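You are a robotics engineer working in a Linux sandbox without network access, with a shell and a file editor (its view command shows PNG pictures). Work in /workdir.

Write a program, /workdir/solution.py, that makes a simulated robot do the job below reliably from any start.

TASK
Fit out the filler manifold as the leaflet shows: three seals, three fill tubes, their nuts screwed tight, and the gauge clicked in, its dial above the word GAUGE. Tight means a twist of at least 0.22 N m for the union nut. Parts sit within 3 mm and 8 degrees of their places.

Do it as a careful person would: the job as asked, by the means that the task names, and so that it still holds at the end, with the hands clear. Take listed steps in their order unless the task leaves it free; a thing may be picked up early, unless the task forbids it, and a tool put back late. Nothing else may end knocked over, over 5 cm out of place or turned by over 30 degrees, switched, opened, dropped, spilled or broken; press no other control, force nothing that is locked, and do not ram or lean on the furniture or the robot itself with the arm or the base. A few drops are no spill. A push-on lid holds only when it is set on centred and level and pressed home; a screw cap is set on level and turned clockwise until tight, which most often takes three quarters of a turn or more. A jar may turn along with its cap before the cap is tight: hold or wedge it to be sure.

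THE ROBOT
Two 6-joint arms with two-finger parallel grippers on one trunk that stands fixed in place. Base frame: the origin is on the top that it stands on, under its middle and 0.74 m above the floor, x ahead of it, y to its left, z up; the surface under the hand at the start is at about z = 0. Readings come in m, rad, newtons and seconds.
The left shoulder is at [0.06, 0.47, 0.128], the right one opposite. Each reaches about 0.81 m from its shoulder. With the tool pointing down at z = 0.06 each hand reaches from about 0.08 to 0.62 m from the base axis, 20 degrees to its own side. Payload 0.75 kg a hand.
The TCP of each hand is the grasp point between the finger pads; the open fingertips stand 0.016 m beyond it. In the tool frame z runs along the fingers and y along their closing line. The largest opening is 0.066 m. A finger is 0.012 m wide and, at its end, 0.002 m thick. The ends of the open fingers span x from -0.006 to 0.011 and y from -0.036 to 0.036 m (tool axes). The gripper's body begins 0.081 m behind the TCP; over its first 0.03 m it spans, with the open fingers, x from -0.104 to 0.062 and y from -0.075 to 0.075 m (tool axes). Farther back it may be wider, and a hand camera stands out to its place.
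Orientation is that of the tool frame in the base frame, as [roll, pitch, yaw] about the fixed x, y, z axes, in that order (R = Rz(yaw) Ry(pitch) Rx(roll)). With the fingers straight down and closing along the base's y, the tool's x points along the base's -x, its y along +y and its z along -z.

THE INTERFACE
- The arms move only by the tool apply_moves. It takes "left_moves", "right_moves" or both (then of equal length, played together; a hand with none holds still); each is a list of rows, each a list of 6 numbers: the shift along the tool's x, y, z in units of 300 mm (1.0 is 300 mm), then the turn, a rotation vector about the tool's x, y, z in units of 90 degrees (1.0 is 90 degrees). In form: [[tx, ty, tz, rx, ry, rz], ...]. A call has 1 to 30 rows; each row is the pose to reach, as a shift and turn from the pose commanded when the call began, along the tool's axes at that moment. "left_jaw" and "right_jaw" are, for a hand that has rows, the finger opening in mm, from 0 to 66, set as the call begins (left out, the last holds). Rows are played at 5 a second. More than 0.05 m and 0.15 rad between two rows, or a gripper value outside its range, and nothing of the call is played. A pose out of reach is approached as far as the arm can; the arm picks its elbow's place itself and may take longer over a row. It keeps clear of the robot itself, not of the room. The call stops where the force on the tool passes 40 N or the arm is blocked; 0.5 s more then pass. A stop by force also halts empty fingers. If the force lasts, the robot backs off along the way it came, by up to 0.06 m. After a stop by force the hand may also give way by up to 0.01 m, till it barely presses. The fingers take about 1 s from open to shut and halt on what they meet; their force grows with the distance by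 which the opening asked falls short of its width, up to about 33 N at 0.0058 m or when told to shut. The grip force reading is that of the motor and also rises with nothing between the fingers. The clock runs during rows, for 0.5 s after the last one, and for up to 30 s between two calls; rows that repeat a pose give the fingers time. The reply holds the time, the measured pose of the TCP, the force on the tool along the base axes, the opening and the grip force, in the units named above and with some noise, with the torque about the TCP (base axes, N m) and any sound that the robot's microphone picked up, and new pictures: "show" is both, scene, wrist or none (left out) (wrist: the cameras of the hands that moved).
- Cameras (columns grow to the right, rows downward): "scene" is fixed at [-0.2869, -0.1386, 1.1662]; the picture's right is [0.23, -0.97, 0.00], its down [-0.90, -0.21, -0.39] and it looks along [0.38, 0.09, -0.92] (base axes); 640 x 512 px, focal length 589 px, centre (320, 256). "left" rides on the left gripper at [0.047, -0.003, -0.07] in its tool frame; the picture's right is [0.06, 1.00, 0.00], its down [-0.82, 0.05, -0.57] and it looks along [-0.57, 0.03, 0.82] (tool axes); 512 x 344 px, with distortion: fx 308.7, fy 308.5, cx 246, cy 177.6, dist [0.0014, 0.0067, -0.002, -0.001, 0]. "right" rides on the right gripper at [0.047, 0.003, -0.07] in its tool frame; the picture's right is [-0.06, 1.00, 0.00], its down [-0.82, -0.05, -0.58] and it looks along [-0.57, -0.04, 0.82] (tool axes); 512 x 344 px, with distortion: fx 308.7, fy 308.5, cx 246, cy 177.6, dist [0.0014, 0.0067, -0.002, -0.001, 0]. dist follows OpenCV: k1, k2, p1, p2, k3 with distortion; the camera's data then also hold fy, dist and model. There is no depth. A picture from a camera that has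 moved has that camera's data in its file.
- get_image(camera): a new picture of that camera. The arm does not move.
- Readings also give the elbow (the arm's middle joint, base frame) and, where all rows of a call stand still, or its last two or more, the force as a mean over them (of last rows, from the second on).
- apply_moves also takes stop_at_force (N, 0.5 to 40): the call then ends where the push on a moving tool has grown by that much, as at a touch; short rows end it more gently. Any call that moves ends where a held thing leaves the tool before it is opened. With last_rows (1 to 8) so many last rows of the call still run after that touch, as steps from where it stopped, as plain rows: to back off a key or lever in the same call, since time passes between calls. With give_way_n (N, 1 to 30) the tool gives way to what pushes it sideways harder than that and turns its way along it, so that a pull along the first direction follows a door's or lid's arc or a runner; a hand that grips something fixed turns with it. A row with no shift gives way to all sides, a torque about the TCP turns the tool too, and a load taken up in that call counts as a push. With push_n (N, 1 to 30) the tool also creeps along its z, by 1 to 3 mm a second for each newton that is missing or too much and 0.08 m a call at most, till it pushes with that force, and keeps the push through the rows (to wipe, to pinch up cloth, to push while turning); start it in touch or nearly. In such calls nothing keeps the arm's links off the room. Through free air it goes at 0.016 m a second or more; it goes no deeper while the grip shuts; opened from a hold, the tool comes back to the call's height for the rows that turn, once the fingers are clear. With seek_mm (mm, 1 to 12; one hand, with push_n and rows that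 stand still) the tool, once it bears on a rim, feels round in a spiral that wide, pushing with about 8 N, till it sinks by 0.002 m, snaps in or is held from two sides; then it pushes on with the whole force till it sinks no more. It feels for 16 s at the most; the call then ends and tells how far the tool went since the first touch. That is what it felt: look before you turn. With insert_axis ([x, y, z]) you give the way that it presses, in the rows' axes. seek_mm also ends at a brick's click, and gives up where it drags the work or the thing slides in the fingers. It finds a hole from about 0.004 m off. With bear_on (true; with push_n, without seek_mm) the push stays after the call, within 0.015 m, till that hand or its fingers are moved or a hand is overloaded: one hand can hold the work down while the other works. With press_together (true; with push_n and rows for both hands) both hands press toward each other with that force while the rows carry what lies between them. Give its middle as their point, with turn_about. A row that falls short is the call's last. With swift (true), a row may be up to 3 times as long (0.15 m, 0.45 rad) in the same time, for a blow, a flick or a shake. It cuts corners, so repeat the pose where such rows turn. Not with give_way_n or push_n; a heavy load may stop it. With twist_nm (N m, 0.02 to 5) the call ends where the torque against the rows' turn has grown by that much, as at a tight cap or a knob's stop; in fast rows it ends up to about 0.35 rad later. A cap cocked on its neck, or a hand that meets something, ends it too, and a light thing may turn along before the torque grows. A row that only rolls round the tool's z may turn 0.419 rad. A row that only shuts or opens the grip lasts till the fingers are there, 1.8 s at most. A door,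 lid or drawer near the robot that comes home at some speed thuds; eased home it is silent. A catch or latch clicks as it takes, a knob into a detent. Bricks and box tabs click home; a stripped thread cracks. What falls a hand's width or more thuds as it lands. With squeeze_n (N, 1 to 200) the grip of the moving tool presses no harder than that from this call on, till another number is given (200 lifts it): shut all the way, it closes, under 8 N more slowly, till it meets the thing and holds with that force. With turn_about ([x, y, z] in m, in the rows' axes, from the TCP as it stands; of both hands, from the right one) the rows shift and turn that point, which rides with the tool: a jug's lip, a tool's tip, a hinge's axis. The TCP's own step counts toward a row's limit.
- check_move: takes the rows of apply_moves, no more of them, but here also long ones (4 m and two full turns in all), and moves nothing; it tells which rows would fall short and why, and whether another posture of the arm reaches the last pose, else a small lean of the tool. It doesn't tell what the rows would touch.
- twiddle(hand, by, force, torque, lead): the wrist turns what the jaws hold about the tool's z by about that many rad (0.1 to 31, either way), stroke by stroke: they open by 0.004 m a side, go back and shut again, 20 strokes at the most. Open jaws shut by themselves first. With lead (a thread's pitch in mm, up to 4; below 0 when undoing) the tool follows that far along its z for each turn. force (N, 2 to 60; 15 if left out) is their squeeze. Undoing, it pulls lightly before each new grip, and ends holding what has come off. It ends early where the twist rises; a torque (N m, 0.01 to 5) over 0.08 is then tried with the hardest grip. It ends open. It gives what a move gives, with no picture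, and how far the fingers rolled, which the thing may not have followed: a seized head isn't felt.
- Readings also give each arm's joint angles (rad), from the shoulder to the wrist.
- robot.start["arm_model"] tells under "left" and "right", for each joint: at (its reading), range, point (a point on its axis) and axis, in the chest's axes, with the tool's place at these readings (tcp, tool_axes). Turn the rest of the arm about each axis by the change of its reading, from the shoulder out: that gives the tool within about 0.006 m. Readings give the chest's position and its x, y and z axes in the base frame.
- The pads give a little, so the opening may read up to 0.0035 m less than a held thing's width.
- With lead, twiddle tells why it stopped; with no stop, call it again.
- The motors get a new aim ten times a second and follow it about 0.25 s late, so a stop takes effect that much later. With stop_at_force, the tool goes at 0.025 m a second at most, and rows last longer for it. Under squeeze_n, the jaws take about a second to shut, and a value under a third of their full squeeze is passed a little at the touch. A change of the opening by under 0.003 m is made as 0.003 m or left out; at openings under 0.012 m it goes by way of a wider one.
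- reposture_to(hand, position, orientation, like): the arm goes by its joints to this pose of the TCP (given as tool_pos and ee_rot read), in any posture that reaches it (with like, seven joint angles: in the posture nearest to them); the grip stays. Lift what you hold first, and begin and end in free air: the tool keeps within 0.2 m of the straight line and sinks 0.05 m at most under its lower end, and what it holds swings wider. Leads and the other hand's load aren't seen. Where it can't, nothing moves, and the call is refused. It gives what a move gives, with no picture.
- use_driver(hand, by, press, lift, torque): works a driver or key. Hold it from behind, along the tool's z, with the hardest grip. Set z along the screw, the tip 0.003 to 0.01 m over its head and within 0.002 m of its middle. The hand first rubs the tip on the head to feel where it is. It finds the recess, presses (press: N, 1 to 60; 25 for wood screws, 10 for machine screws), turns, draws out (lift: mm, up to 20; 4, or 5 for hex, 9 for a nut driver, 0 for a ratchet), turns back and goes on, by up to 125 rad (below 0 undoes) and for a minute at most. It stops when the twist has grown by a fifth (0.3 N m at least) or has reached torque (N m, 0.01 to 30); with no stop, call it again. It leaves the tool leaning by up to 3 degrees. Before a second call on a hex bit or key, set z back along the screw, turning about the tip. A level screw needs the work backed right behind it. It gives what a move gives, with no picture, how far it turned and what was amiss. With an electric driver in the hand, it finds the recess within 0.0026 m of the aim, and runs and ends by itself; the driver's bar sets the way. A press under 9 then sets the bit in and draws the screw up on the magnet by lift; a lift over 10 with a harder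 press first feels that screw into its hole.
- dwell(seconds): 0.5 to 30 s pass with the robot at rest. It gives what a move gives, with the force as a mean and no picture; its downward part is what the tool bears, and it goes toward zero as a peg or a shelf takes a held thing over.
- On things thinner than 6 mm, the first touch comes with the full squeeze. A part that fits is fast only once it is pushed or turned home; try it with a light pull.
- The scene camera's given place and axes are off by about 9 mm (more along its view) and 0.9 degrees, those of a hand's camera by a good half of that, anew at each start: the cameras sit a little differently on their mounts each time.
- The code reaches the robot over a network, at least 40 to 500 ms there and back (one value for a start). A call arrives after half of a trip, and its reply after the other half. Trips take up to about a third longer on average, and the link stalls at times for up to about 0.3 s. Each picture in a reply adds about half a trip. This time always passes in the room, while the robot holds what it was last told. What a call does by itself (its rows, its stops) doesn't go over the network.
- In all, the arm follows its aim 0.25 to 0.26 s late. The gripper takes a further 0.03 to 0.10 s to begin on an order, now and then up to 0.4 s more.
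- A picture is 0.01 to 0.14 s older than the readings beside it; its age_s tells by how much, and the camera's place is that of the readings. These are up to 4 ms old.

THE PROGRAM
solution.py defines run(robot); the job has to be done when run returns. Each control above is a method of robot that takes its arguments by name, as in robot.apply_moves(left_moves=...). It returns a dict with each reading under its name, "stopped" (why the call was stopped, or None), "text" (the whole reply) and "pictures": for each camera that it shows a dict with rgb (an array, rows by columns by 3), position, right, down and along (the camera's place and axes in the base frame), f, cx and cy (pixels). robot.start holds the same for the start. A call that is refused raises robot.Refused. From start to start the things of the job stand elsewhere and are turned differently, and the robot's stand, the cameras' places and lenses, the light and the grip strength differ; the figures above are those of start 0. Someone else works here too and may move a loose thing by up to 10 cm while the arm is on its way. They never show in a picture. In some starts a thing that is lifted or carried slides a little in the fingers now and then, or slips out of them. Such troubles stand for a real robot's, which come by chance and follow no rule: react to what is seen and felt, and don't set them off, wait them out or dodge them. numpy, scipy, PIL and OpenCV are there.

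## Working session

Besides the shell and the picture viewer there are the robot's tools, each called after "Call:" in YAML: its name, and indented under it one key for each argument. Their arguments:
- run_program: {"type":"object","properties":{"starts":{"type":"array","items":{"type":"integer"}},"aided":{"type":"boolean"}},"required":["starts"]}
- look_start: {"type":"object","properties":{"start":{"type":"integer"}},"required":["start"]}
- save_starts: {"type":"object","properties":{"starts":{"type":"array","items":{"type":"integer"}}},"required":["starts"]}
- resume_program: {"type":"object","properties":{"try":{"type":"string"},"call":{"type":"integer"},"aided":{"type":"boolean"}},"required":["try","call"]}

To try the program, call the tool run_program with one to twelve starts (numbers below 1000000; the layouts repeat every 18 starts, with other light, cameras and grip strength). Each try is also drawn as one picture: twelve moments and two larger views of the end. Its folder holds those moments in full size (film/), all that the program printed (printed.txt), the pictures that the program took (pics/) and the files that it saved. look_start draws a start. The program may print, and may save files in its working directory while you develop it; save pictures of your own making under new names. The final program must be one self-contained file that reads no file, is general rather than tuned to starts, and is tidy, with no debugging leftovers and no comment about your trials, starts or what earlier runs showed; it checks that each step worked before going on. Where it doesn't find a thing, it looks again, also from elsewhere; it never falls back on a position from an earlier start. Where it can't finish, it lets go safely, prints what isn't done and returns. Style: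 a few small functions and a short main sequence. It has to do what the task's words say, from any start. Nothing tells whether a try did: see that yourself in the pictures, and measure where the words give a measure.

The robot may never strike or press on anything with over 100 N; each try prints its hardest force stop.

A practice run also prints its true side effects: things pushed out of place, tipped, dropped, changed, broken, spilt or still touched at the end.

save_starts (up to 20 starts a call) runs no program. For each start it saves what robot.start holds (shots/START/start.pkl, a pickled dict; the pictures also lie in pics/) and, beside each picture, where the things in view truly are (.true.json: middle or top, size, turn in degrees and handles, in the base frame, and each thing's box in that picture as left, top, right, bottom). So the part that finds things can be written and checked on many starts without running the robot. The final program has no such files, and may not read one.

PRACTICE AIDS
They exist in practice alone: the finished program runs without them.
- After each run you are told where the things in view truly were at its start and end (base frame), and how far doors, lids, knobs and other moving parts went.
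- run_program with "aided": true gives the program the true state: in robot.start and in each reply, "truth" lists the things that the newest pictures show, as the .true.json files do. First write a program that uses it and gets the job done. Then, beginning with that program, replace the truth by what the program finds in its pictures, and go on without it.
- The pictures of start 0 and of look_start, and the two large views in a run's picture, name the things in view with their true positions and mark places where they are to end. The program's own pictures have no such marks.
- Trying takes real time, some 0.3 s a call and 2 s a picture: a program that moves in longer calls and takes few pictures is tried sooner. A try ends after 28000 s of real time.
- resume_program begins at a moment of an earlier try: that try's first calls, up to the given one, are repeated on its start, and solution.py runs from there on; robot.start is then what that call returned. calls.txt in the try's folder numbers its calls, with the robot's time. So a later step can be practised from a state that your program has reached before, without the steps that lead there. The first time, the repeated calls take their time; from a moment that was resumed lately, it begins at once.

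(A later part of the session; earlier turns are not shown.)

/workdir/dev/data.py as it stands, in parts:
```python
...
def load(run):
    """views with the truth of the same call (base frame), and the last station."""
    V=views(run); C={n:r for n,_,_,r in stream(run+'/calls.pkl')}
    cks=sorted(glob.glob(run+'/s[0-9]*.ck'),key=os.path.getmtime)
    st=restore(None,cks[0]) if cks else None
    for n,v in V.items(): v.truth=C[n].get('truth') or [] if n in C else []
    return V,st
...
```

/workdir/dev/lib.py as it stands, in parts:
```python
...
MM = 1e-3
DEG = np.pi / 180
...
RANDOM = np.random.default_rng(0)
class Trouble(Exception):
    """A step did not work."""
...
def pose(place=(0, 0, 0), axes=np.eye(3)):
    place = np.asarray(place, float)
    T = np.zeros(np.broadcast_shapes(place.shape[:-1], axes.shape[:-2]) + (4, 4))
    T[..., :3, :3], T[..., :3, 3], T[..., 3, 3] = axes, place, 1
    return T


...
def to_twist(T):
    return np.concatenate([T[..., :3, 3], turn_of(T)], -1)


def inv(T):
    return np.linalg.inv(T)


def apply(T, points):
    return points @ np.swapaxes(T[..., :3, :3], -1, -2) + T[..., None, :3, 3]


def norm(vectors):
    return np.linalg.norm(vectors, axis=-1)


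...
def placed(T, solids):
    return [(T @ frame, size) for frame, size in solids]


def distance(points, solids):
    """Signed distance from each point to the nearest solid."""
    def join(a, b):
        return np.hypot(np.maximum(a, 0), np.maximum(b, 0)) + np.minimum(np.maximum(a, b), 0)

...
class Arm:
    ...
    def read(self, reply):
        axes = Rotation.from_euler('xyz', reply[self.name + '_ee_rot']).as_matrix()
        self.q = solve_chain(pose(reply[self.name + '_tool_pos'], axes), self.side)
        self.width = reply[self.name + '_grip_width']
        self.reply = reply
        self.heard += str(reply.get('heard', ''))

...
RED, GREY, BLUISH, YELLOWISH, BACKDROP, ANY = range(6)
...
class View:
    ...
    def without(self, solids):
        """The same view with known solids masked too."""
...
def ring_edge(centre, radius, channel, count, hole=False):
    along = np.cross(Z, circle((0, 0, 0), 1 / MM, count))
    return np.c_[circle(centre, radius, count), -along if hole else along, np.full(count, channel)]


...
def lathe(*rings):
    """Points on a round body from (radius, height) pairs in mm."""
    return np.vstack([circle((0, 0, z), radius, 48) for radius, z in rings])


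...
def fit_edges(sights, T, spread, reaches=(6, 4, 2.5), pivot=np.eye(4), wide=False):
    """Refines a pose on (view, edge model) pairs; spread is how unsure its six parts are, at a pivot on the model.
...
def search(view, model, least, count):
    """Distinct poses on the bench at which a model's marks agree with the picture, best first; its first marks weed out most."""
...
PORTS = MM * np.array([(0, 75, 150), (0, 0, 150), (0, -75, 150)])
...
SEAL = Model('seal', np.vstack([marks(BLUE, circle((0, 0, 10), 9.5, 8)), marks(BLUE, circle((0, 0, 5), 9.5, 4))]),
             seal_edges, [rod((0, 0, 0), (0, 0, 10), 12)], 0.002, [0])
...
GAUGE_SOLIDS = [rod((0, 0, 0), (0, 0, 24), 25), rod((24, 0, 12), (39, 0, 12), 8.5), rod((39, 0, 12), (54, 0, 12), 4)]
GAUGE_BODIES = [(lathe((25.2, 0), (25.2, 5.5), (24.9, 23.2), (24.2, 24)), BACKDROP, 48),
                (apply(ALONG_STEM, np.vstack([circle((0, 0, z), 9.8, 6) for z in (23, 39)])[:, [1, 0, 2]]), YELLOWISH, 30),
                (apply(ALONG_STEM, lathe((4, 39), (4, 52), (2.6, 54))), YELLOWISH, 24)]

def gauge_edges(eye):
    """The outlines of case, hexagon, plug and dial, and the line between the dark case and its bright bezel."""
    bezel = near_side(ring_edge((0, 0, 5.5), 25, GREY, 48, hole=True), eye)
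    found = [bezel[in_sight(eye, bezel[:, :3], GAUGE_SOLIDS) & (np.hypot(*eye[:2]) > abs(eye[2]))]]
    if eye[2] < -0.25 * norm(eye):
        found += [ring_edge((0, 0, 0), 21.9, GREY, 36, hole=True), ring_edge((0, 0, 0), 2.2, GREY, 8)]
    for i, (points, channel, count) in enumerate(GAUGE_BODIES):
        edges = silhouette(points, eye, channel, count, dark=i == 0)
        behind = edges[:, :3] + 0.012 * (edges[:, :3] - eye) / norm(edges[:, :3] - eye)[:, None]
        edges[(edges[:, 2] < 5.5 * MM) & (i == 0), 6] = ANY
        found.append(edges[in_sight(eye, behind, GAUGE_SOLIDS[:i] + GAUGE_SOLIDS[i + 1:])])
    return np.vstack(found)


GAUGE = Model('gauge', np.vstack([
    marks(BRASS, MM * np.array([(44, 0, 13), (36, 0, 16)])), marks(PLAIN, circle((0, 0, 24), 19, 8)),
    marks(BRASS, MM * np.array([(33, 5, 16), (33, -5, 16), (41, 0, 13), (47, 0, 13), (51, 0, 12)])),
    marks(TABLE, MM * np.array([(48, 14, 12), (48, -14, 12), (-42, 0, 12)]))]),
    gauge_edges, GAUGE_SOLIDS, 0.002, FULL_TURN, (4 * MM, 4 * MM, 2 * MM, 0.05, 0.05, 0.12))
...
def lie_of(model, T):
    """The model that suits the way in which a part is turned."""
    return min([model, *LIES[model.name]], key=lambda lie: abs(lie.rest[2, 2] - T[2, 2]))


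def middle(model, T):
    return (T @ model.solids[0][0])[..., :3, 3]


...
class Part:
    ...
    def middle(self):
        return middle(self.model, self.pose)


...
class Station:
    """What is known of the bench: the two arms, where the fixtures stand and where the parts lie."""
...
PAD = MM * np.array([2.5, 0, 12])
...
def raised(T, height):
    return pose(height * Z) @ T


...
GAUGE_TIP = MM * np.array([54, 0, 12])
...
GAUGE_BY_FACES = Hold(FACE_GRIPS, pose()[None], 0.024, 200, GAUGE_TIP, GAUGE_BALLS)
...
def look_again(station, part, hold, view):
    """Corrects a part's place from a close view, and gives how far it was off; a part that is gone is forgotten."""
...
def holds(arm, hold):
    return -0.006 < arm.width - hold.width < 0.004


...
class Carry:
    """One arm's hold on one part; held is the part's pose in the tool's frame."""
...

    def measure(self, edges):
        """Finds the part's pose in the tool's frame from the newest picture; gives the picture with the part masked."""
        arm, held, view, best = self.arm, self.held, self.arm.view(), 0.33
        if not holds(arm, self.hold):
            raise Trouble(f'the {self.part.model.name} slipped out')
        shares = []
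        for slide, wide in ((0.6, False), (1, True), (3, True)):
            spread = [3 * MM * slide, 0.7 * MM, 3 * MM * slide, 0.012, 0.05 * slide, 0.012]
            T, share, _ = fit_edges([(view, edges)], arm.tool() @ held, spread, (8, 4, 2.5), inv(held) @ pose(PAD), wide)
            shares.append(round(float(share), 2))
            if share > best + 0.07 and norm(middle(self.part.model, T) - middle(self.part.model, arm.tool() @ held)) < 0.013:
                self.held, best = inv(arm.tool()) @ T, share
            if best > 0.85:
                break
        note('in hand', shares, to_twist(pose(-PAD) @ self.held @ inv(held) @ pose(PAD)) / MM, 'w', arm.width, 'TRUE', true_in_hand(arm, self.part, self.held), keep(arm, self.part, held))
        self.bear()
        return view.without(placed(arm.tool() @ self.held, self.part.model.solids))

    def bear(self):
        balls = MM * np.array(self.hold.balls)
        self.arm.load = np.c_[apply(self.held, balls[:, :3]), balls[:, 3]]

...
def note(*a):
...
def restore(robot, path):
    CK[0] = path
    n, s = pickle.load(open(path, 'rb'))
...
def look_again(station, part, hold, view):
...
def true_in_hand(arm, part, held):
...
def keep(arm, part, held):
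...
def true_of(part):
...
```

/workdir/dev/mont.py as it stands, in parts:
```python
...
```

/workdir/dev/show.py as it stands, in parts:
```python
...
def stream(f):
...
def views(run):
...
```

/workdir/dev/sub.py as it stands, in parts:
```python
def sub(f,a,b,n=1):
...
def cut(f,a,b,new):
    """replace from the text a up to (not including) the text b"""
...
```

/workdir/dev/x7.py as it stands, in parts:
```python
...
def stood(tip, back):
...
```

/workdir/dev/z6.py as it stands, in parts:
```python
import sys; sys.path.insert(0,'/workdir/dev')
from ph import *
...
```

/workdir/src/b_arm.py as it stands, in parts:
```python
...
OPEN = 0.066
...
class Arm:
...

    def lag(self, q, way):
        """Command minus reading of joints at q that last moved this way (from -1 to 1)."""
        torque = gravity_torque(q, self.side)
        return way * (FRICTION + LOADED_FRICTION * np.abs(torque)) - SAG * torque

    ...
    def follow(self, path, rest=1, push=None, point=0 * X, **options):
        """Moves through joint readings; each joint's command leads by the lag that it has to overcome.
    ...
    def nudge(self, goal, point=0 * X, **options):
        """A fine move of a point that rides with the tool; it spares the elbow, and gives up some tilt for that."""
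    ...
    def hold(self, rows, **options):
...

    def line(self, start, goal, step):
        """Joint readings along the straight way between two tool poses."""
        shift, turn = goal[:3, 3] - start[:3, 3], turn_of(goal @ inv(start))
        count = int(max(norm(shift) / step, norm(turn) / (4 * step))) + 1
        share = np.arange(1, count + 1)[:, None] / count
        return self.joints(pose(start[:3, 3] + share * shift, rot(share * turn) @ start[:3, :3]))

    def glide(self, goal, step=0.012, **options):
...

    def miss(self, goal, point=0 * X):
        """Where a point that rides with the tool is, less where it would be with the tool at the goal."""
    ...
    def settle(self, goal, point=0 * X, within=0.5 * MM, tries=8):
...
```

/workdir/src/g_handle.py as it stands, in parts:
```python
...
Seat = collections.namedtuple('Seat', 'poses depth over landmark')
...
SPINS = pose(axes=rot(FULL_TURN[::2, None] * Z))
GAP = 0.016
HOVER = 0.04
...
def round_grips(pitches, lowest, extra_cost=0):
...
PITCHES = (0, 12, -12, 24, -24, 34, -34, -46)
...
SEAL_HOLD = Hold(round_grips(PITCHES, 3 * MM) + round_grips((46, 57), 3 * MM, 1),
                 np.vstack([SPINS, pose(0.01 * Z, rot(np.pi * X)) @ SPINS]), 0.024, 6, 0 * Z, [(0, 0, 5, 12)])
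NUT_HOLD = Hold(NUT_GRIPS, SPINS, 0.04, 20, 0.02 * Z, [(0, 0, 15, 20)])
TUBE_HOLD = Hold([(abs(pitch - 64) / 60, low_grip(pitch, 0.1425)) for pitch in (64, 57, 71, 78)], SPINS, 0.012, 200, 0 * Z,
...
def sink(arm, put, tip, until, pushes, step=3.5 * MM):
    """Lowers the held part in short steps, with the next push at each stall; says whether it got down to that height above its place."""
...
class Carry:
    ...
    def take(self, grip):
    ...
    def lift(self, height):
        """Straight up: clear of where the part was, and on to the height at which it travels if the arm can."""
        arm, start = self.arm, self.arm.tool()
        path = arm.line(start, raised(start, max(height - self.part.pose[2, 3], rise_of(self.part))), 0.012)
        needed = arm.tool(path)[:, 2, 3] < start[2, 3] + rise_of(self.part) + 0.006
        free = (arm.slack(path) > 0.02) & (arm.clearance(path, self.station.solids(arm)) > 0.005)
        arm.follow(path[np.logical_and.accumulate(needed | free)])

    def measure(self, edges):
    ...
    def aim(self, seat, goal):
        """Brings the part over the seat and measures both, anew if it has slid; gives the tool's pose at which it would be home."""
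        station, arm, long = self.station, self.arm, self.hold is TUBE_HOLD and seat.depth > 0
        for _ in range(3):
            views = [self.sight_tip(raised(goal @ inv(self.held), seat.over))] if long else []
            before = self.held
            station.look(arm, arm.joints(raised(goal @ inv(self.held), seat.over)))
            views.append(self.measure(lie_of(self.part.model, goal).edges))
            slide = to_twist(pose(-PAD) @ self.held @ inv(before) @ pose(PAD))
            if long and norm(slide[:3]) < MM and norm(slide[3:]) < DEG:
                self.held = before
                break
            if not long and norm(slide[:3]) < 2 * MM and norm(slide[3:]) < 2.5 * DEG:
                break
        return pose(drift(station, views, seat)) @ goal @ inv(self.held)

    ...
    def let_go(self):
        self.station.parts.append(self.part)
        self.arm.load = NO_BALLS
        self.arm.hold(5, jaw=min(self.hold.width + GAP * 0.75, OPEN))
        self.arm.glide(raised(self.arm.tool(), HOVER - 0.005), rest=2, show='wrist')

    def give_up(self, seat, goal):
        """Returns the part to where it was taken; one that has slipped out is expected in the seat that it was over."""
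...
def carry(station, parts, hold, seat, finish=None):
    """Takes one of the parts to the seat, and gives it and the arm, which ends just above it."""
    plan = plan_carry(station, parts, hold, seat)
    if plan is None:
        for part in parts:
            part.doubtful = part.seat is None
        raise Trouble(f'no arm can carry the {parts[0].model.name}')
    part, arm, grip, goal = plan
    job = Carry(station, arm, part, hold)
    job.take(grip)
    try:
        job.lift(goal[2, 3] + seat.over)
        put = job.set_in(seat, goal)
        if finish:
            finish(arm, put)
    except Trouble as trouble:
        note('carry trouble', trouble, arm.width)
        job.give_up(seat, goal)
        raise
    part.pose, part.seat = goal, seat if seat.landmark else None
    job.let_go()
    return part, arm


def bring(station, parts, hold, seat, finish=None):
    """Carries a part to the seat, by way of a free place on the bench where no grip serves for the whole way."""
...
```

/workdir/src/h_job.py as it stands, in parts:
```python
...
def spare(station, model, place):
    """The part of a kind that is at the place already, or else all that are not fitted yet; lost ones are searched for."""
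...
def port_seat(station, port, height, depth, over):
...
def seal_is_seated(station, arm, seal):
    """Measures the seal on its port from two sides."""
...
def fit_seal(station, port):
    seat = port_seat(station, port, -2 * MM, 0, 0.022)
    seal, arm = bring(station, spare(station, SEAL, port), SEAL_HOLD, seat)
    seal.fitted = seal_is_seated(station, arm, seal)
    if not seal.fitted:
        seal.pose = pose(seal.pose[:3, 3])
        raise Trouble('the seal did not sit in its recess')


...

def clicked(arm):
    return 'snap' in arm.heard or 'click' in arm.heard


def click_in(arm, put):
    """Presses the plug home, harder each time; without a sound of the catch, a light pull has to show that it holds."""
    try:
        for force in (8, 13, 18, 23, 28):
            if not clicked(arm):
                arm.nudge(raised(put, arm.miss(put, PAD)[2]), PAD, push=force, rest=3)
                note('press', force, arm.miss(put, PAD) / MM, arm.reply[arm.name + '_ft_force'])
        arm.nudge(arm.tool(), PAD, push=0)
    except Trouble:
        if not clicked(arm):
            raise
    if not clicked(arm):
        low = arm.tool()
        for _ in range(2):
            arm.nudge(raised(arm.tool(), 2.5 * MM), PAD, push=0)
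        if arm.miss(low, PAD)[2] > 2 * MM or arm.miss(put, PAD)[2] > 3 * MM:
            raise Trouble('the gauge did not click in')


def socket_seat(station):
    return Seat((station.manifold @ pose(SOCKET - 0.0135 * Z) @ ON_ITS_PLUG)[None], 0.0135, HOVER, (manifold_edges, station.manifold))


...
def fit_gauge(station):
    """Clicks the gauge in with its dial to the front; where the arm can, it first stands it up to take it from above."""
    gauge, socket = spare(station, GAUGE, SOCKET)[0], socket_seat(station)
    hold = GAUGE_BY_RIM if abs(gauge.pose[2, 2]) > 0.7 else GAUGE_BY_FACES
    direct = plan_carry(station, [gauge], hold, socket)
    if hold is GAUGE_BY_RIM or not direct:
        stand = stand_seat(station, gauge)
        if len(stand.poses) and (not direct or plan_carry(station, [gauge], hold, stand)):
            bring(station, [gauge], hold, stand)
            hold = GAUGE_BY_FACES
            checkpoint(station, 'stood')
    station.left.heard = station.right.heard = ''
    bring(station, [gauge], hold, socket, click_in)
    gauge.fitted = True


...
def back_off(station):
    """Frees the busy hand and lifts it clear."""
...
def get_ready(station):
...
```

```bash
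cd /workdir && python3 - <<'E'
import sys; sys.path.insert(0,'/workdir/dev')
from sub import *
sub('d_models.py','lathe((25.2, 0), (25.2, 5.5), (24.9, 23.2), (24.2, 24))','lathe((24.6, -0.8), (24.9, -0.5), (24.9, 5.1), (24.6, 23), (23.6, 24))')
sub('d_models.py','for z in (23, 39)]','for z in (23, 39.7)]')
sub('d_models.py','lathe((4, 39), (4, 52), (2.6, 54))','lathe((3.9, 39), (3.9, 52.2), (2.5, 54.2))')
sub('d_models.py','ring_edge((0, 0, 5.5), 25, GREY, 48, hole=True)','ring_edge((0, 0, 5.1), 24.7, GREY, 48, hole=True)')
sub('d_models.py','ring_edge((0, 0, 0), 21.9, GREY, 36, hole=True), ring_edge((0, 0, 0), 2.2, GREY, 8)','ring_edge((0, 0, -0.8), 21.6, GREY, 36, hole=True), ring_edge((0, 0, -0.8), 2.2, GREY, 8)')
cut('g_handle.py','    def measure(self, edges):','    def bear(self):','''    def measure(self, edges):
        """Finds the part's pose in the tool's frame from the newest picture, lower down too if it is not seen where it was."""
        arm, model, held, view, best = self.arm, self.part.model, self.held, self.arm.view(), 0.33
        if not holds(arm, self.hold):
            raise Trouble(f'the {model.name} slipped out')
        shares = []
        for slide, sunk, enough in ((0.6, 0, 1), (1, 0, 0.85), (2, 0.005, 0.85), (2, 0.016, 0.5), (2, 0.028, 0.5)):
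            if best < enough:
                start, spread = raised(arm.tool() @ held, -sunk), [3 * MM * slide, 0.7 * MM, 3 * MM * slide, 0.012, 0.05 * slide, 0.012]
                T, share, _ = fit_edges([(view, edges)], start, spread, (8, 4, 2.5), inv(held) @ pose(PAD), wide=slide >= 1)
                shares.append(round(float(share), 2))
                if share > best + 0.07 and norm(middle(model, T) - middle(model, start)) < 0.011:
                    self.held, best = inv(arm.tool()) @ T, share
        note('in hand', shares, to_twist(pose(-PAD) @ self.held @ inv(held) @ pose(PAD)) / MM, 'w', arm.width, 'TRUE', true_in_hand(arm, self.part, self.held), keep(arm, self.part, held))
        self.bear()
        return view.without(placed(arm.tool() @ self.held, model.solids))

''')
E
dev/build.sh full; cat > dev/a7.py <<'E'
import sys,glob,re; sys.path.insert(0,'dev')
from show import *
import lib
LOG=[]; lib.note=lambda *a:LOG.append(a); lib.keep=lambda *a:''; lib.true_in_hand=lambda *a:None
D=pickle.load(open('/tmp/face.pkl','rb'))
for run,v,true,held,looks,gp,tool in D:
    st=restore(None,run+'/stood.ck'); arm=getattr(st,v.name); g=[p for p in st.parts if p.model is GAUGE][0]
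    n0=pickle.load(open(run+'/stood.ck','rb'))[0]
    shut=[c for c in stream(run+'/calls.pkl') if c[0]>=n0 and c[2].get(v.name+'_jaw')==0][0]; arm.read(shut[3]); at=arm.tool()
    d=lambda h:np.r_[to_twist(inv(true)@h)[:2]/MM,(apply(inv(true)@h,GAUGE_TIP[None])[0]-GAUGE_TIP)[1:]/MM].round(1)
    o=[d(inv(at)@g.pose)[:2]]
    for w in looks[:2]:
        look_again(st,g,GAUGE_BY_FACES,w); o.append(d(inv(at)@g.pose)[:2])
    c=Carry(st,arm,g,GAUGE_BY_FACES)
    off=to_twist(inv(held)@inv(at)@g.pose); c.held=held@pose(off[:3]*[1,1,0])
    arm.q=v.q; arm.view=lambda:v
    c.measure(gauge_edges)
    print(run[-2:],*o,'meas',d(c.held),LOG[-1][1])
E
python3 dev/a7.py
```

```text
1878 solution.py
66 [-3.2 -0.2] [-4.7 -0.8] [-4.5 -1. ] meas [-0.  -0.2 -0.5 -0.1] [0.39, 0.73, 0.73]
67 [ 0.2 -0.3] [-1.  -0.6] [-1.3 -0.1] meas [-0.7 -0.2 -2.2 -0.6] [0.68, 0.68, 0.68]
68 [ 0.9 -0.2] [ 1.1 -2.6] [ 0.8 -1.1] meas [-0.  -0.6  0.9  0.3] [0.69, 0.68, 0.59]
69 [ 0.5 -0. ] [-1.2 -0.9] [-1.2 -0.9] meas [-0.5 -0.2 -1.4  0.1] [0.61, 0.63, 0.64]
70 [-5.2  0.2] [-5.3 -0.3] [-5.4 -0.2] meas [-0.   0.3 -0.8  0.2] [0.41, 0.74, 0.79]
71 [0.  0.3] [-1.1 -0.7] [-1.1 -0.7] meas [-1.2 -0.4 -0.5  0.2] [0.64, 0.65, 0.67]
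75 [ 0.2 -1. ] [-1.  -0.6] [-0.8 -0.4] meas [-0.8 -0.9 -1.4  0.2] [0.63, 0.63, 0.63]
77 [0.5 0.4] [-0.8 -1. ] [-0.3 -0.9] meas [-0.7 -0.9 -0.9 -0.1] [0.73, 0.68, 0.59]
78 [1.4 0.7] [-0.1 -1. ] [-0.1 -0.4] meas [ 0.1 -0.6 -1.5 -0.2] [0.75, 0.71, 0.68]
79 [ 0.1 -0.6] [-1.8 -0.1] [-1.2 -0.7] meas [-0.3 -0.1  0.2 -0.2] [0.7, 0.7, 0.7]
82 [0.9 0.4] [-0.5 -1.2] [-0.6 -0.3] meas [-0.2 -0.  -1.1 -0.5] [0.65, 0.68, 0.65]
83 [ 0.9 -0.5] [-1.2  0.3] [-1.3 -0.2] meas [-0.8 -0.5 -1.1 -0.2] [0.67, 0.68, 0.68]
84 [-20.7   1.3] [-21.1  -0.6] [-22.5   1.2] meas [1.9 1.2 3.8 1.2] [0.12, 0.21, 0.31, 0.89]
85 [ 0.7 -0.4] [-0.7 -1. ] [-0.9 -0.9] meas [-0.3 -0.6 -2.3 -0.3] [0.62, 0.55, 0.58]
86 [ 0.7 -0.7] [ 0.2 -2.4] [ 0.6 -1.3] meas [-0.4 -1.  -0.9  0.4] [0.84, 0.84, 0.63]
87 [-5.3 -1.5] [-7.6 -0.9] [-7.5 -0.9] meas [-0.6 -0.4 -0.2 -0.2] [0.45, 0.72, 0.72]
88 [-7.4 -3.6] [-8.4 -5.7] [-8.3 -5.6] meas [-4.  -1.6  4.2 -0. ] [0.59, 0.7, 0.7]
89 [0.7 0.5] [-1.   0.4] [-0.6 -0.3] meas [ 0.2  0.2  0.4 -0.7] [0.64, 0.63, 0.64]
90 [0.3 0.4] [-1.5 -0.5] [-1.2 -0.1] meas [-1.  -0.5 -0.3  0.2] [0.64, 0.64, 0.69]
91 [0.5 0.6] [-0.7 -1.2] [-1.  -0.7] meas [-0.4 -0.5  0.1  0.1] [0.73, 0.74, 0.74]
92 [0.9 0.1] [-1.2  0.7] [-1.   0.4] meas [-0.3 -0.2 -1.8 -0.4] [0.74, 0.74, 0.74]
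93 [ 4.9 10.2] [-1.1  0.8] [-1.4  1.6] meas [-0.5 -0.  -1.  -0.2] [0.54, 0.72, 0.72]
94 [1.1 0.7] [-0.3 -0.8] [-0.4 -0.4] meas [-0.   0.2 -2.4  0.2] [0.64, 0.65, 0.65]
```

```bash
cd /workdir && cat > dev/a8.py <<'E'
import glob,re,numpy as np
np.set_printoptions(precision=2,suppress=True,linewidth=200)
num=lambda s:np.array(s.split(),float)
R=[]
for run in sorted(glob.glob('runs/03[267]_*')):
    L=open(run+'/notes.txt').read().split('\n'); first=True
    for i,l in enumerate(L):
        if '=====' in l: first=True
        if 'seated?' in l:
            j=max(k for k in range(i) if '] in hand' in L[k])
            m=re.match(r'\[(\d+)\] drift ([\d.]+) \[(.*?)\] \[(.*?)\]',L[j+1]); s=re.search(r'seated\? ([\d.]+) \[(.*?)\] \(\[(.*?)\], (\d+)',l)
            d=num(m.group(3))*(float(m.group(2))>.55); post=[num(re.match(r'.*?drift [\d.]+ \[(.*?)\]',x).group(1))[:2] for x in L[i-2:i] if 'drift' in x]
            se=num(re.search(r'settle \d+ \[(.*?)\]',[x for x in L[j:i] if 'settle' in x][-1]).group(1))
            ih=num(re.search(r'in hand \[.*?\] \[(.*?)\]',L[j]).group(1))
            if s: R.append((run[5:],m.group(1),first,d[:2],np.mean(post,0),se[:2],ih[[0,4]],num(s.group(2))[:3],int(s.group(4)),'TROUBLE' in L[i+1]))
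            first=False
print(len(R))
for r in R:
    if r[-1] or r[-2]>2 or np.linalg.norm(r[3])>.6: print(*r)
ok=[r for r in R if r[-2]<=2]
print('ok drift rms',np.sqrt(np.mean([r[3]**2 for r in ok],0)),'mean',np.mean([r[3] for r in ok],0),'post',np.mean([r[4] for r in ok],0),np.std([r[4] for r in ok],0),'off',np.mean([r[7] for r in ok],0),np.std([r[7] for r in ok],0))
E
python3 dev/a8.py
```

```text
115
032_start54 86 True [0.15 0.88] [-0.07  0.19] [ 0.51 -0.11] [ -0.2  -30.03] [-0.45 -0.03  0.45] 0 False
032_start56 64 True [-0.19  0.98] [0.01 0.21] [-0.21  0.1 ] [  0.58 -30.2 ] [-0.36 -0.07  0.08] 0 False
032_start59 68 True [-0.13 -0.08] [-0.07  0.34] [-0.15 -0.23] [ -0.61 -34.45] [-1.99 -0.66  2.31] 10 True
032_start61 92 True [0.05 0.82] [-0.08  0.16] [0.1  0.36] [  0.19 -35.4 ] [-0.38 -0.25  0.58] 0 False
032_start65 67 True [0.18 0.11] [ 0.44 -0.13] [-0.28 -0.07] [-0.05 -9.16] [0.39 0.53 2.66] 0 True
036_start63 105 True [0.07 0.92] [-0.24  0.  ] [ 0.31 -0.07] [-0.06 -8.15] [-0.67  0.04  0.14] 0 False
036_start67 63 True [0.02 0.66] [-0.02  0.12] [ 0.2  -0.07] [  0.27 -31.96] [-0.55  0.17  0.54] 0 False
036_start67 98 True [-0.37 -0.49] [-0.14  0.14] [1.15 0.25] [ -0.21 -10.98] [ 0.13  0.72 -0.  ] 0 False
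036_start70 71 True [ 0.21 -0.59] [-0.02  0.13] [0.1  0.34] [  0.64 -33.72] [-0.47 -0.28  0.44] 0 False
036_start71 61 True [-0.13  0.69] [-0.35  0.17] [-0.02 -0.16] [ -0.36 -41.32] [-0.64 -0.23 -0.7 ] 0 False
036_start71 93 True [-0.33 -0.64] [-0.33  0.2 ] [-0.14 -0.19] [  0.4  -36.76] [0.17 0.92 0.27] 0 False
036_start77 77 True [ 0.92 -0.39] [0.19 0.05] [ 0.05 -0.31] [-0.23  5.01] [0.03 0.58 3.1 ] 8 True
036_start82 60 True [-0.12 -0.36] [ 0.26 -0.03] [ 0.27 -0.04] [ -0.17 -42.06] [-1.39  0.39  3.02] 10 True
036_start82 108 True [ 0.17 -0.04] [0.15 0.03] [0.33 0.15] [ -0.04 -25.54] [-0.41  0.38  2.66] 8 True
037_start86 89 True [-0.19 -0.  ] [-0.54  0.05] [-0.39  0.  ] [ -0.25 -11.55] [-0.04  0.49  0.68] 0 True
037_start86 106 False [-0.25 -0.8 ] [-0.21  0.08] [ 0.02 -0.56] [  0.72 -34.67] [-1.3  -0.82  2.34] 9 True
037_start86 137 False [ 0.39 -1.06] [ 0.15 -0.12] [0.71 0.97] [-0.03 10.25] [-1.76 -0.35  2.24] 10 True
037_start88 56 True [-0.14  0.91] [0.18 0.23] [0.28 0.34] [ -0.17 -13.98] [-0.15 -0.45 -0.23] 0 False
037_start88 70 True [ 0.39 -0.61] [0.32 0.2 ] [0.3  0.39] [  0.28 -25.03] [ 0.24 -0.18  0.25] 0 False
037_start89 60 True [-0.1   0.68] [0.08 0.12] [-0.14  0.13] [-0.23 -9.46] [-0.01  0.04 -1.19] 0 False
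037_start92 95 True [ 0.08 -0.7 ] [-0.09  0.4 ] [0.43 0.52] [-0.14 -3.57] [-0.45  0.41  0.25] 0 False
037_start93 54 True [ 0.42 -0.07] [ 0.05 -0.18] [-0.52 -0.2 ] [ -0.1  -17.72] [-0.04 -0.43  1.78] 6 True
037_start93 73 False [-0.39  0.51] [-0.19  0.06] [0.47 0.24] [-1.63 31.1 ] [-0.19 -0.42 -0.19] 0 False
037_start93 89 True [ 0.15 -0.23] [ 0.15 -0.15] [ 0.15 -0.18] [ -0.07 -36.55] [-0.9   0.1   2.22] 8 True
ok drift rms [0.2  0.35] mean [-0.04  0.04] post [-0.03  0.04] [0.21 0.16] off [-0.21  0.08  0.05] [0.37 0.39 0.57]
```

```bash
cd /workdir && cat > dev/a9.py <<'E'
import sys,glob,re; sys.path.insert(0,'dev')
from show import *
import lib; lib.note=lambda *a:None
np.set_printoptions(precision=1)
for run,n0 in [('032_start59',68),('036_start77',77),('036_start82',60),('036_start82',108),('037_start86',106),('037_start93',54),('037_start93',89),('037_start88',56),('036_start71',61),('037_start92',95)]:
    run='runs/'+run; st=restore(None,run+'/s1.ck'); V=views(run); arm=getattr(st,V[n0].name); del V
    held=[h for n,_,h in stream(run+'/held.pkl') if n==n0][0]
    print(run,arm.name)
    rows=[]
    for n,name,kw,r in stream(run+'/calls.pkl'):
        if n0<n<n0+14:
            arm.read(r); p=(arm.tool()@held)[:3,3]; P=apply(st.manifold,PORTS); k=np.argmin(norm(P-p))
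            g=min([t for t in r.get('truth',[]) if t['name']=='tube seal'],key=lambda t:norm(t['centre']-p),default=None)
            rows.append('%s t%s w%.0f'%((p-P[k]+2*MM*Z)/MM,g and g['tilt'],arm.width/MM))
            if arm.width>.03: break
    print('   ',' | '.join(rows[-4:]), 'q',arm.q, 'tool x',arm.tool()[:3,0])
E
python3 dev/a9.py
```

```text
runs/032_start59 left
    [1.1 0.9 4.9] t2 w24 | [0.4 0.1 5.3] t2 w24 | [-0.1 -1.2  1.6] t8 w24 | [-2.4  1.3  1.6] t10 w34 q [ 1.4  0.4  1.2  0.   1.6 -1.1] tool x [0.8 0.6 0. ]
runs/036_start77 left
    [0.  0.1 3.2] t1 w23 | [ 0.8 -0.9  3.7] t1 w23 | [ 0.6 -2.3  0.3] t3 w23 | [ 0.  -2.5  0.5] t8 w36 q [1.2 0.6 0.9 0.5 1.2 2.1] tool x [-0.4 -0.7  0.6]
runs/036_start82 right
    [ 0.3 -1.7  2.4] t2 w24 | [-0.  -0.9  5.4] t2 w24 | [0.4 0.2 2.5] t10 w24 | [ 6.3 -2.4  2.4] t10 w36 q [ 1.3  0.6  0.8 -0.   1.5  0. ] tool x [-0.3 -0.9 -0.1]
runs/036_start82 right
    [-0.7 -0.5  2.6] t3 w24 | [0.3 0.  4.6] t1 w24 | [0.  0.  0.9] t8 w24 | [ 3.4 -4.   0.5] t8 w35 q [ 1.2  0.2  1.5 -0.   1.5  0.4] tool x [-0.8 -0.6  0. ]
runs/037_start86 left
    [-1.1 -1.4  4.5] t1 w23 | [-0.7 -1.6  3.7] t4 w23 | [-0.7 -1.2  1.1] t8 w23 | [-1.5 -0.6 -6.6] t9 w36 q [ 1.3  0.6  1.  -0.   1.6 -1.4] tool x [0.9 0.5 0. ]
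runs/037_start93 right
    [-0.7 -1.1  3.9] t3 w24 | [-0.3 -0.2  4.2] t2 w24 | [-0.1  1.   1.4] t5 w24 | [-0.3  0.9 -5.2] t6 w36 q [1.2 0.6 1.  0.1 1.6 1.8] tool x [-0.9  0.5  0.1]
runs/037_start93 right
    [ 0.7 -0.9  4.8] t1 w24 | [ 0.3 -0.7  3.9] t4 w24 | [0.4 0.6 0.4] t8 w24 | [ 5.5 -1.6  1. ] t8 w35 q [ 1.1  0.1  1.7  0.   1.4 -0. ] tool x [-0.4 -0.9  0. ]
runs/037_start88 left
    [0.1 1.7 9.5] t3 w24 | [0.  1.5 4. ] t4 w24 | [0.  0.8 0.1] t0 w24 | [5.5 3.2 0.6] t0 w35 q [ 1.1  0.1  1.6  0.1  1.5 -0. ] tool x [-0.4  0.9  0.1]
runs/036_start71 left
    [-0.2  1.9  7.1] t2 w23 | [-0.2  1.3  3.3] t3 w23 | [-0.3  1.  -0.4] t0 w24 | [-0.3  1.  -0.2] t0 w35 q [1.2 0.3 1.4 0.  1.5 0. ] tool x [-0.3  0.9  0. ]
runs/037_start92 left
    [ 0.7 -0.7  4. ] t7 w23 | [ 0.4 -0.3  4. ] t7 w23 | [ 0.  -1.2  1.1] t6 w24 | [ 3.2 -1.7  1.5] t0 w35 q [ 1.3  0.5  1.1 -0.   1.5  2.7] tool x [-0.2 -1.   0. ]
```

```bash
cd /workdir && cat > dev/b1.py <<'E'
import sys,glob,re; sys.path.insert(0,'dev')
from show import *
import lib; lib.note=lambda *a:None
np.set_printoptions(precision=2)
num=lambda s:np.array(s.split(),float)
R=[]
for run in sorted(glob.glob(sys.argv[1])):
    L=open(run+'/notes.txt').read().split('\n'); st=restore(None,run+'/s1.ck')
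    C={n:(kw,r) for n,name,kw,r in ((n,a,b,{k:v for k,v in c.items() if k!='pictures'}) for n,a,b,c in stream(run+'/calls.pkl')) if n<260}
    H={n:h for n,_,h in stream(run+'/held.pkl')}
    for i,l in enumerate(L):
        if 'seated?' in l:
            j=[k for k in range(i) if '] settle' in L[k]][-1]; n=int(re.match(r'\[(\d+)',L[j]).group(1))
            if n+6 not in C: continue
            m0=num(re.search(r'settle \d+ \[(.*?)\]',L[j]).group(1)); held=H[max(k for k in H if k<=n)]
            arm=st.left if 'left_moves' in C[n][0] else st.right
            def P(k): arm.read(C[k][1]); return (arm.tool()@held)[:3,3]/MM
            k=n+1; rows=[]
            rad=np.r_[P(n)[:2]-[60,470*arm.side],0]; rad/=norm(rad); B=np.array([rad,np.cross(Z,rad),Z])
            while arm.name+'_jaw' not in C[k][0]: rows.append(B@(P(k)-P(n)+m0+[0,0,3.5])); k+=1
            t=re.search(r'\], (\d+), ',l); R.append((B@(m0+[0,0,3.5]),rows[0],rows[-1],int(t.group(1)) if t else 0))
for name,sel in (('ok',[r for r in R if r[3]<3]),('bad',[r for r in R if r[3]>=3])):
    if sel: print(name,len(sel),*['%s+-%s'%(np.mean([r[k] for r in sel],0),np.std([r[k] for r in sel],0)) for k in range(3)],sep='\n   ')
E
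python3 dev/b1.py 'runs/03[67]_*'
```

```text
ok
   73
   [0.   0.05 3.51]+-[0.33 0.33 0.71]
   [ 0.17 -0.01  0.58]+-[0.46 0.35 1.17]
   [ 0.17 -0.01  0.58]+-[0.46 0.35 1.17]
bad
   7
   [ 0.26 -0.12  3.88]+-[0.45 0.25 0.4 ]
   [0.93 0.02 0.81]+-[0.53 0.33 0.49]
   [0.93 0.02 0.81]+-[0.53 0.33 0.49]
```

```bash
cd /workdir && python3 - <<'E'
import sys; sys.path.insert(0,'/workdir/dev')
from sub import *
sub('b_arm.py','''    def lag(self, q, way):''','''    def clicked(self):
        return 'snap' in self.heard or 'click' in self.heard

    def lag(self, q, way):''')
cut('h_job.py','def clicked(arm):','def socket_seat(','''def click_in(arm, put):
    """Presses the plug home, harder each time; without a sound of the catch, a light pull has to show that it holds."""
    for force in (8, 13, 18, 23, 28):
        if not arm.clicked():
            arm.nudge(raised(put, arm.miss(put, PAD)[2]), PAD, push=force, rest=3)
            note('press', force, arm.miss(put, PAD) / MM, arm.reply[arm.name + '_ft_force'])
    arm.nudge(arm.tool(), PAD, push=0)
    if not arm.clicked():
        low = arm.tool()
        for _ in range(2):
            arm.nudge(raised(arm.tool(), 2.5 * MM), PAD, push=0)
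        if arm.miss(low, PAD)[2] > 2 * MM or arm.miss(put, PAD)[2] > 3 * MM:
            raise Trouble('the gauge did not click in')


''')
sub('h_job.py','''    station.left.heard = station.right.heard = ''
''','')
sub('g_handle.py','''    job.take(grip)
    try:''','''    job.take(grip)
    arm.heard = ''
    try:''')
sub('g_handle.py','''        job.give_up(seat, goal)
        raise
''','''        if not (finish and arm.clicked()):
            job.give_up(seat, goal)
            raise
''')
sub('g_handle.py','''    """Takes one of the parts to the seat, and gives it and the arm, which ends just above it."""''',
'''    """Takes one of the parts to the seat, and gives it and the arm, which ends just above it; what has latched stays in."""''')
sub('g_handle.py','''        arm.follow(path[np.logical_and.accumulate(needed | free)])
''','''        arm.follow(path[np.logical_and.accumulate(needed | free)], show='wrist')
        before = self.held
        self.measure(lie_of(self.part.model, self.part.pose).edges)
        if not self.slid(before, 3 * MM, 4 * DEG):
            self.held = before

    def slid(self, before, shift, turn):
        slide = to_twist(pose(-PAD) @ self.held @ inv(before) @ pose(PAD))
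        return norm(slide[:3]) > shift or norm(slide[3:]) > turn
''')
sub('g_handle.py','''            slide = to_twist(pose(-PAD) @ self.held @ inv(before) @ pose(PAD))
            if long and norm(slide[:3]) < MM and norm(slide[3:]) < DEG:
                self.held = before
                break
            if not long and norm(slide[:3]) < 2 * MM and norm(slide[3:]) < 2.5 * DEG:
                break
''','''            if long and not self.slid(before, MM, DEG):
                self.held = before
                break
            if not long and not self.slid(before, 2 * MM, 2.5 * DEG):
                break
''')
sub('h_job.py','''    seal, arm = bring(station, spare(station, SEAL, port), SEAL_HOLD, seat)
''','''    seals = spare(station, SEAL, port)
    seal, arm = bring(station, seals, SEAL_ON_PORT_HOLD if seals[0].seat else SEAL_HOLD, seat)
''')
sub('g_handle.py','''NUT_HOLD = ''','''SEAL_ON_PORT_HOLD = SEAL_HOLD._replace(grips=round_grips(PITCHES, 4.5 * MM))
NUT_HOLD = ''')
E
cat > dev/seal.py <<'E'
MODE=[0]
def set_in(self, seat, goal):
    arm = self.arm; mode = MODE[0] if seat.landmark else 'A'
    a = RANDOM.uniform(0, 7); off = 0.8 * MM * np.array([np.cos(a), np.sin(a), 0]) * bool(seat.landmark)
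    put = pose(off) @ self.aim(seat, goal)
    tip = apply(self.held, self.hold.tip[None])[0]
    arm.glide(raised(put, seat.depth + 8 * MM))
    arm.settle(raised(put, seat.depth + 3.5 * MM), tip, 0.6 * MM, 6)
    if mode in 'AC': arm.nudge(raised(put, -2 * MM), tip, push=2)
    if mode == 'B': sink(arm, put, tip, -1 * MM, (0.5, 1.5), step=2 * MM)
    if mode == 'C':
        for d in (X, Y, -X, -Y, 0 * X): arm.nudge(pose(1.5 * MM * d) @ raised(put, arm.miss(put, tip)[2]), tip, push=0.7)
    if mode == 'D': arm.nudge(raised(put, 2.5 * MM), tip)
    return put
Carry.set_in = set_in
@harness
def run(robot):
    station = Station(robot); get_ready(station)
    for k in range(16):
        port = PORTS[k % 3]; MODE[0] = 'ABCD'[k % 4]
        try:
            seat = port_seat(station, port, -2 * MM, 0, 0.022)
            seals = spare(station, SEAL, port); homes = {id(s): s.pose for s in seals}
            seal, arm = bring(station, seals, SEAL_HOLD, seat)
            ok = seal_is_seated(station, arm, seal)
            note('RESULT', MODE[0], ok, true_of(seal))
            seal.pose = pose(seal.pose[:3, 3]); home = pose(homes[id(seal)][:3, 3] * [1, 1, 0])
            if home[0,3]**2 + home[1,3]**2 == 0 or distance(home[:3, 3] + 0.15 * Z, station.fixtures) < 0.02: continue
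            for _ in range(3):
                try: carry(station, [seal], SEAL_ON_PORT_HOLD, Seat(home @ SPINS, 0, HOVER, None)); break
                except Trouble as t:
                    note('TROUBLE back', t); back_off(station)
                    if seal not in station.parts: break
        except Trouble as t: note('TROUBLE', t); back_off(station)
E
dev/build.sh seal
```

```text
1902 solution.py
```

```bash
cd /workdir && python3 - <<'E'
import sys; sys.path.insert(0,'/workdir/dev')
from sub import *
sub('g_handle.py','''        self.arm.hold(5, jaw=min(self.hold.width + GAP * 0.75, OPEN))
''','''        self.arm.relax()
        self.arm.hold(5, jaw=min(self.hold.width + GAP * 0.75, OPEN))
''')
sub('b_arm.py','''    def line(self, start, goal, step):''','''    def relax(self):
        """Stops pressing on what the hand touches."""
        self.follow(self.q[None], push=0)

    def line(self, start, goal, step):''')
sub('h_job.py','''    arm.nudge(arm.tool(), PAD, push=0)
    if not arm.clicked():
        low = arm.tool()
''','''    if not arm.clicked():
        arm.relax()
        low = arm.tool()
''')
E
dev/build.sh seal
```

```text
1907 solution.py
```

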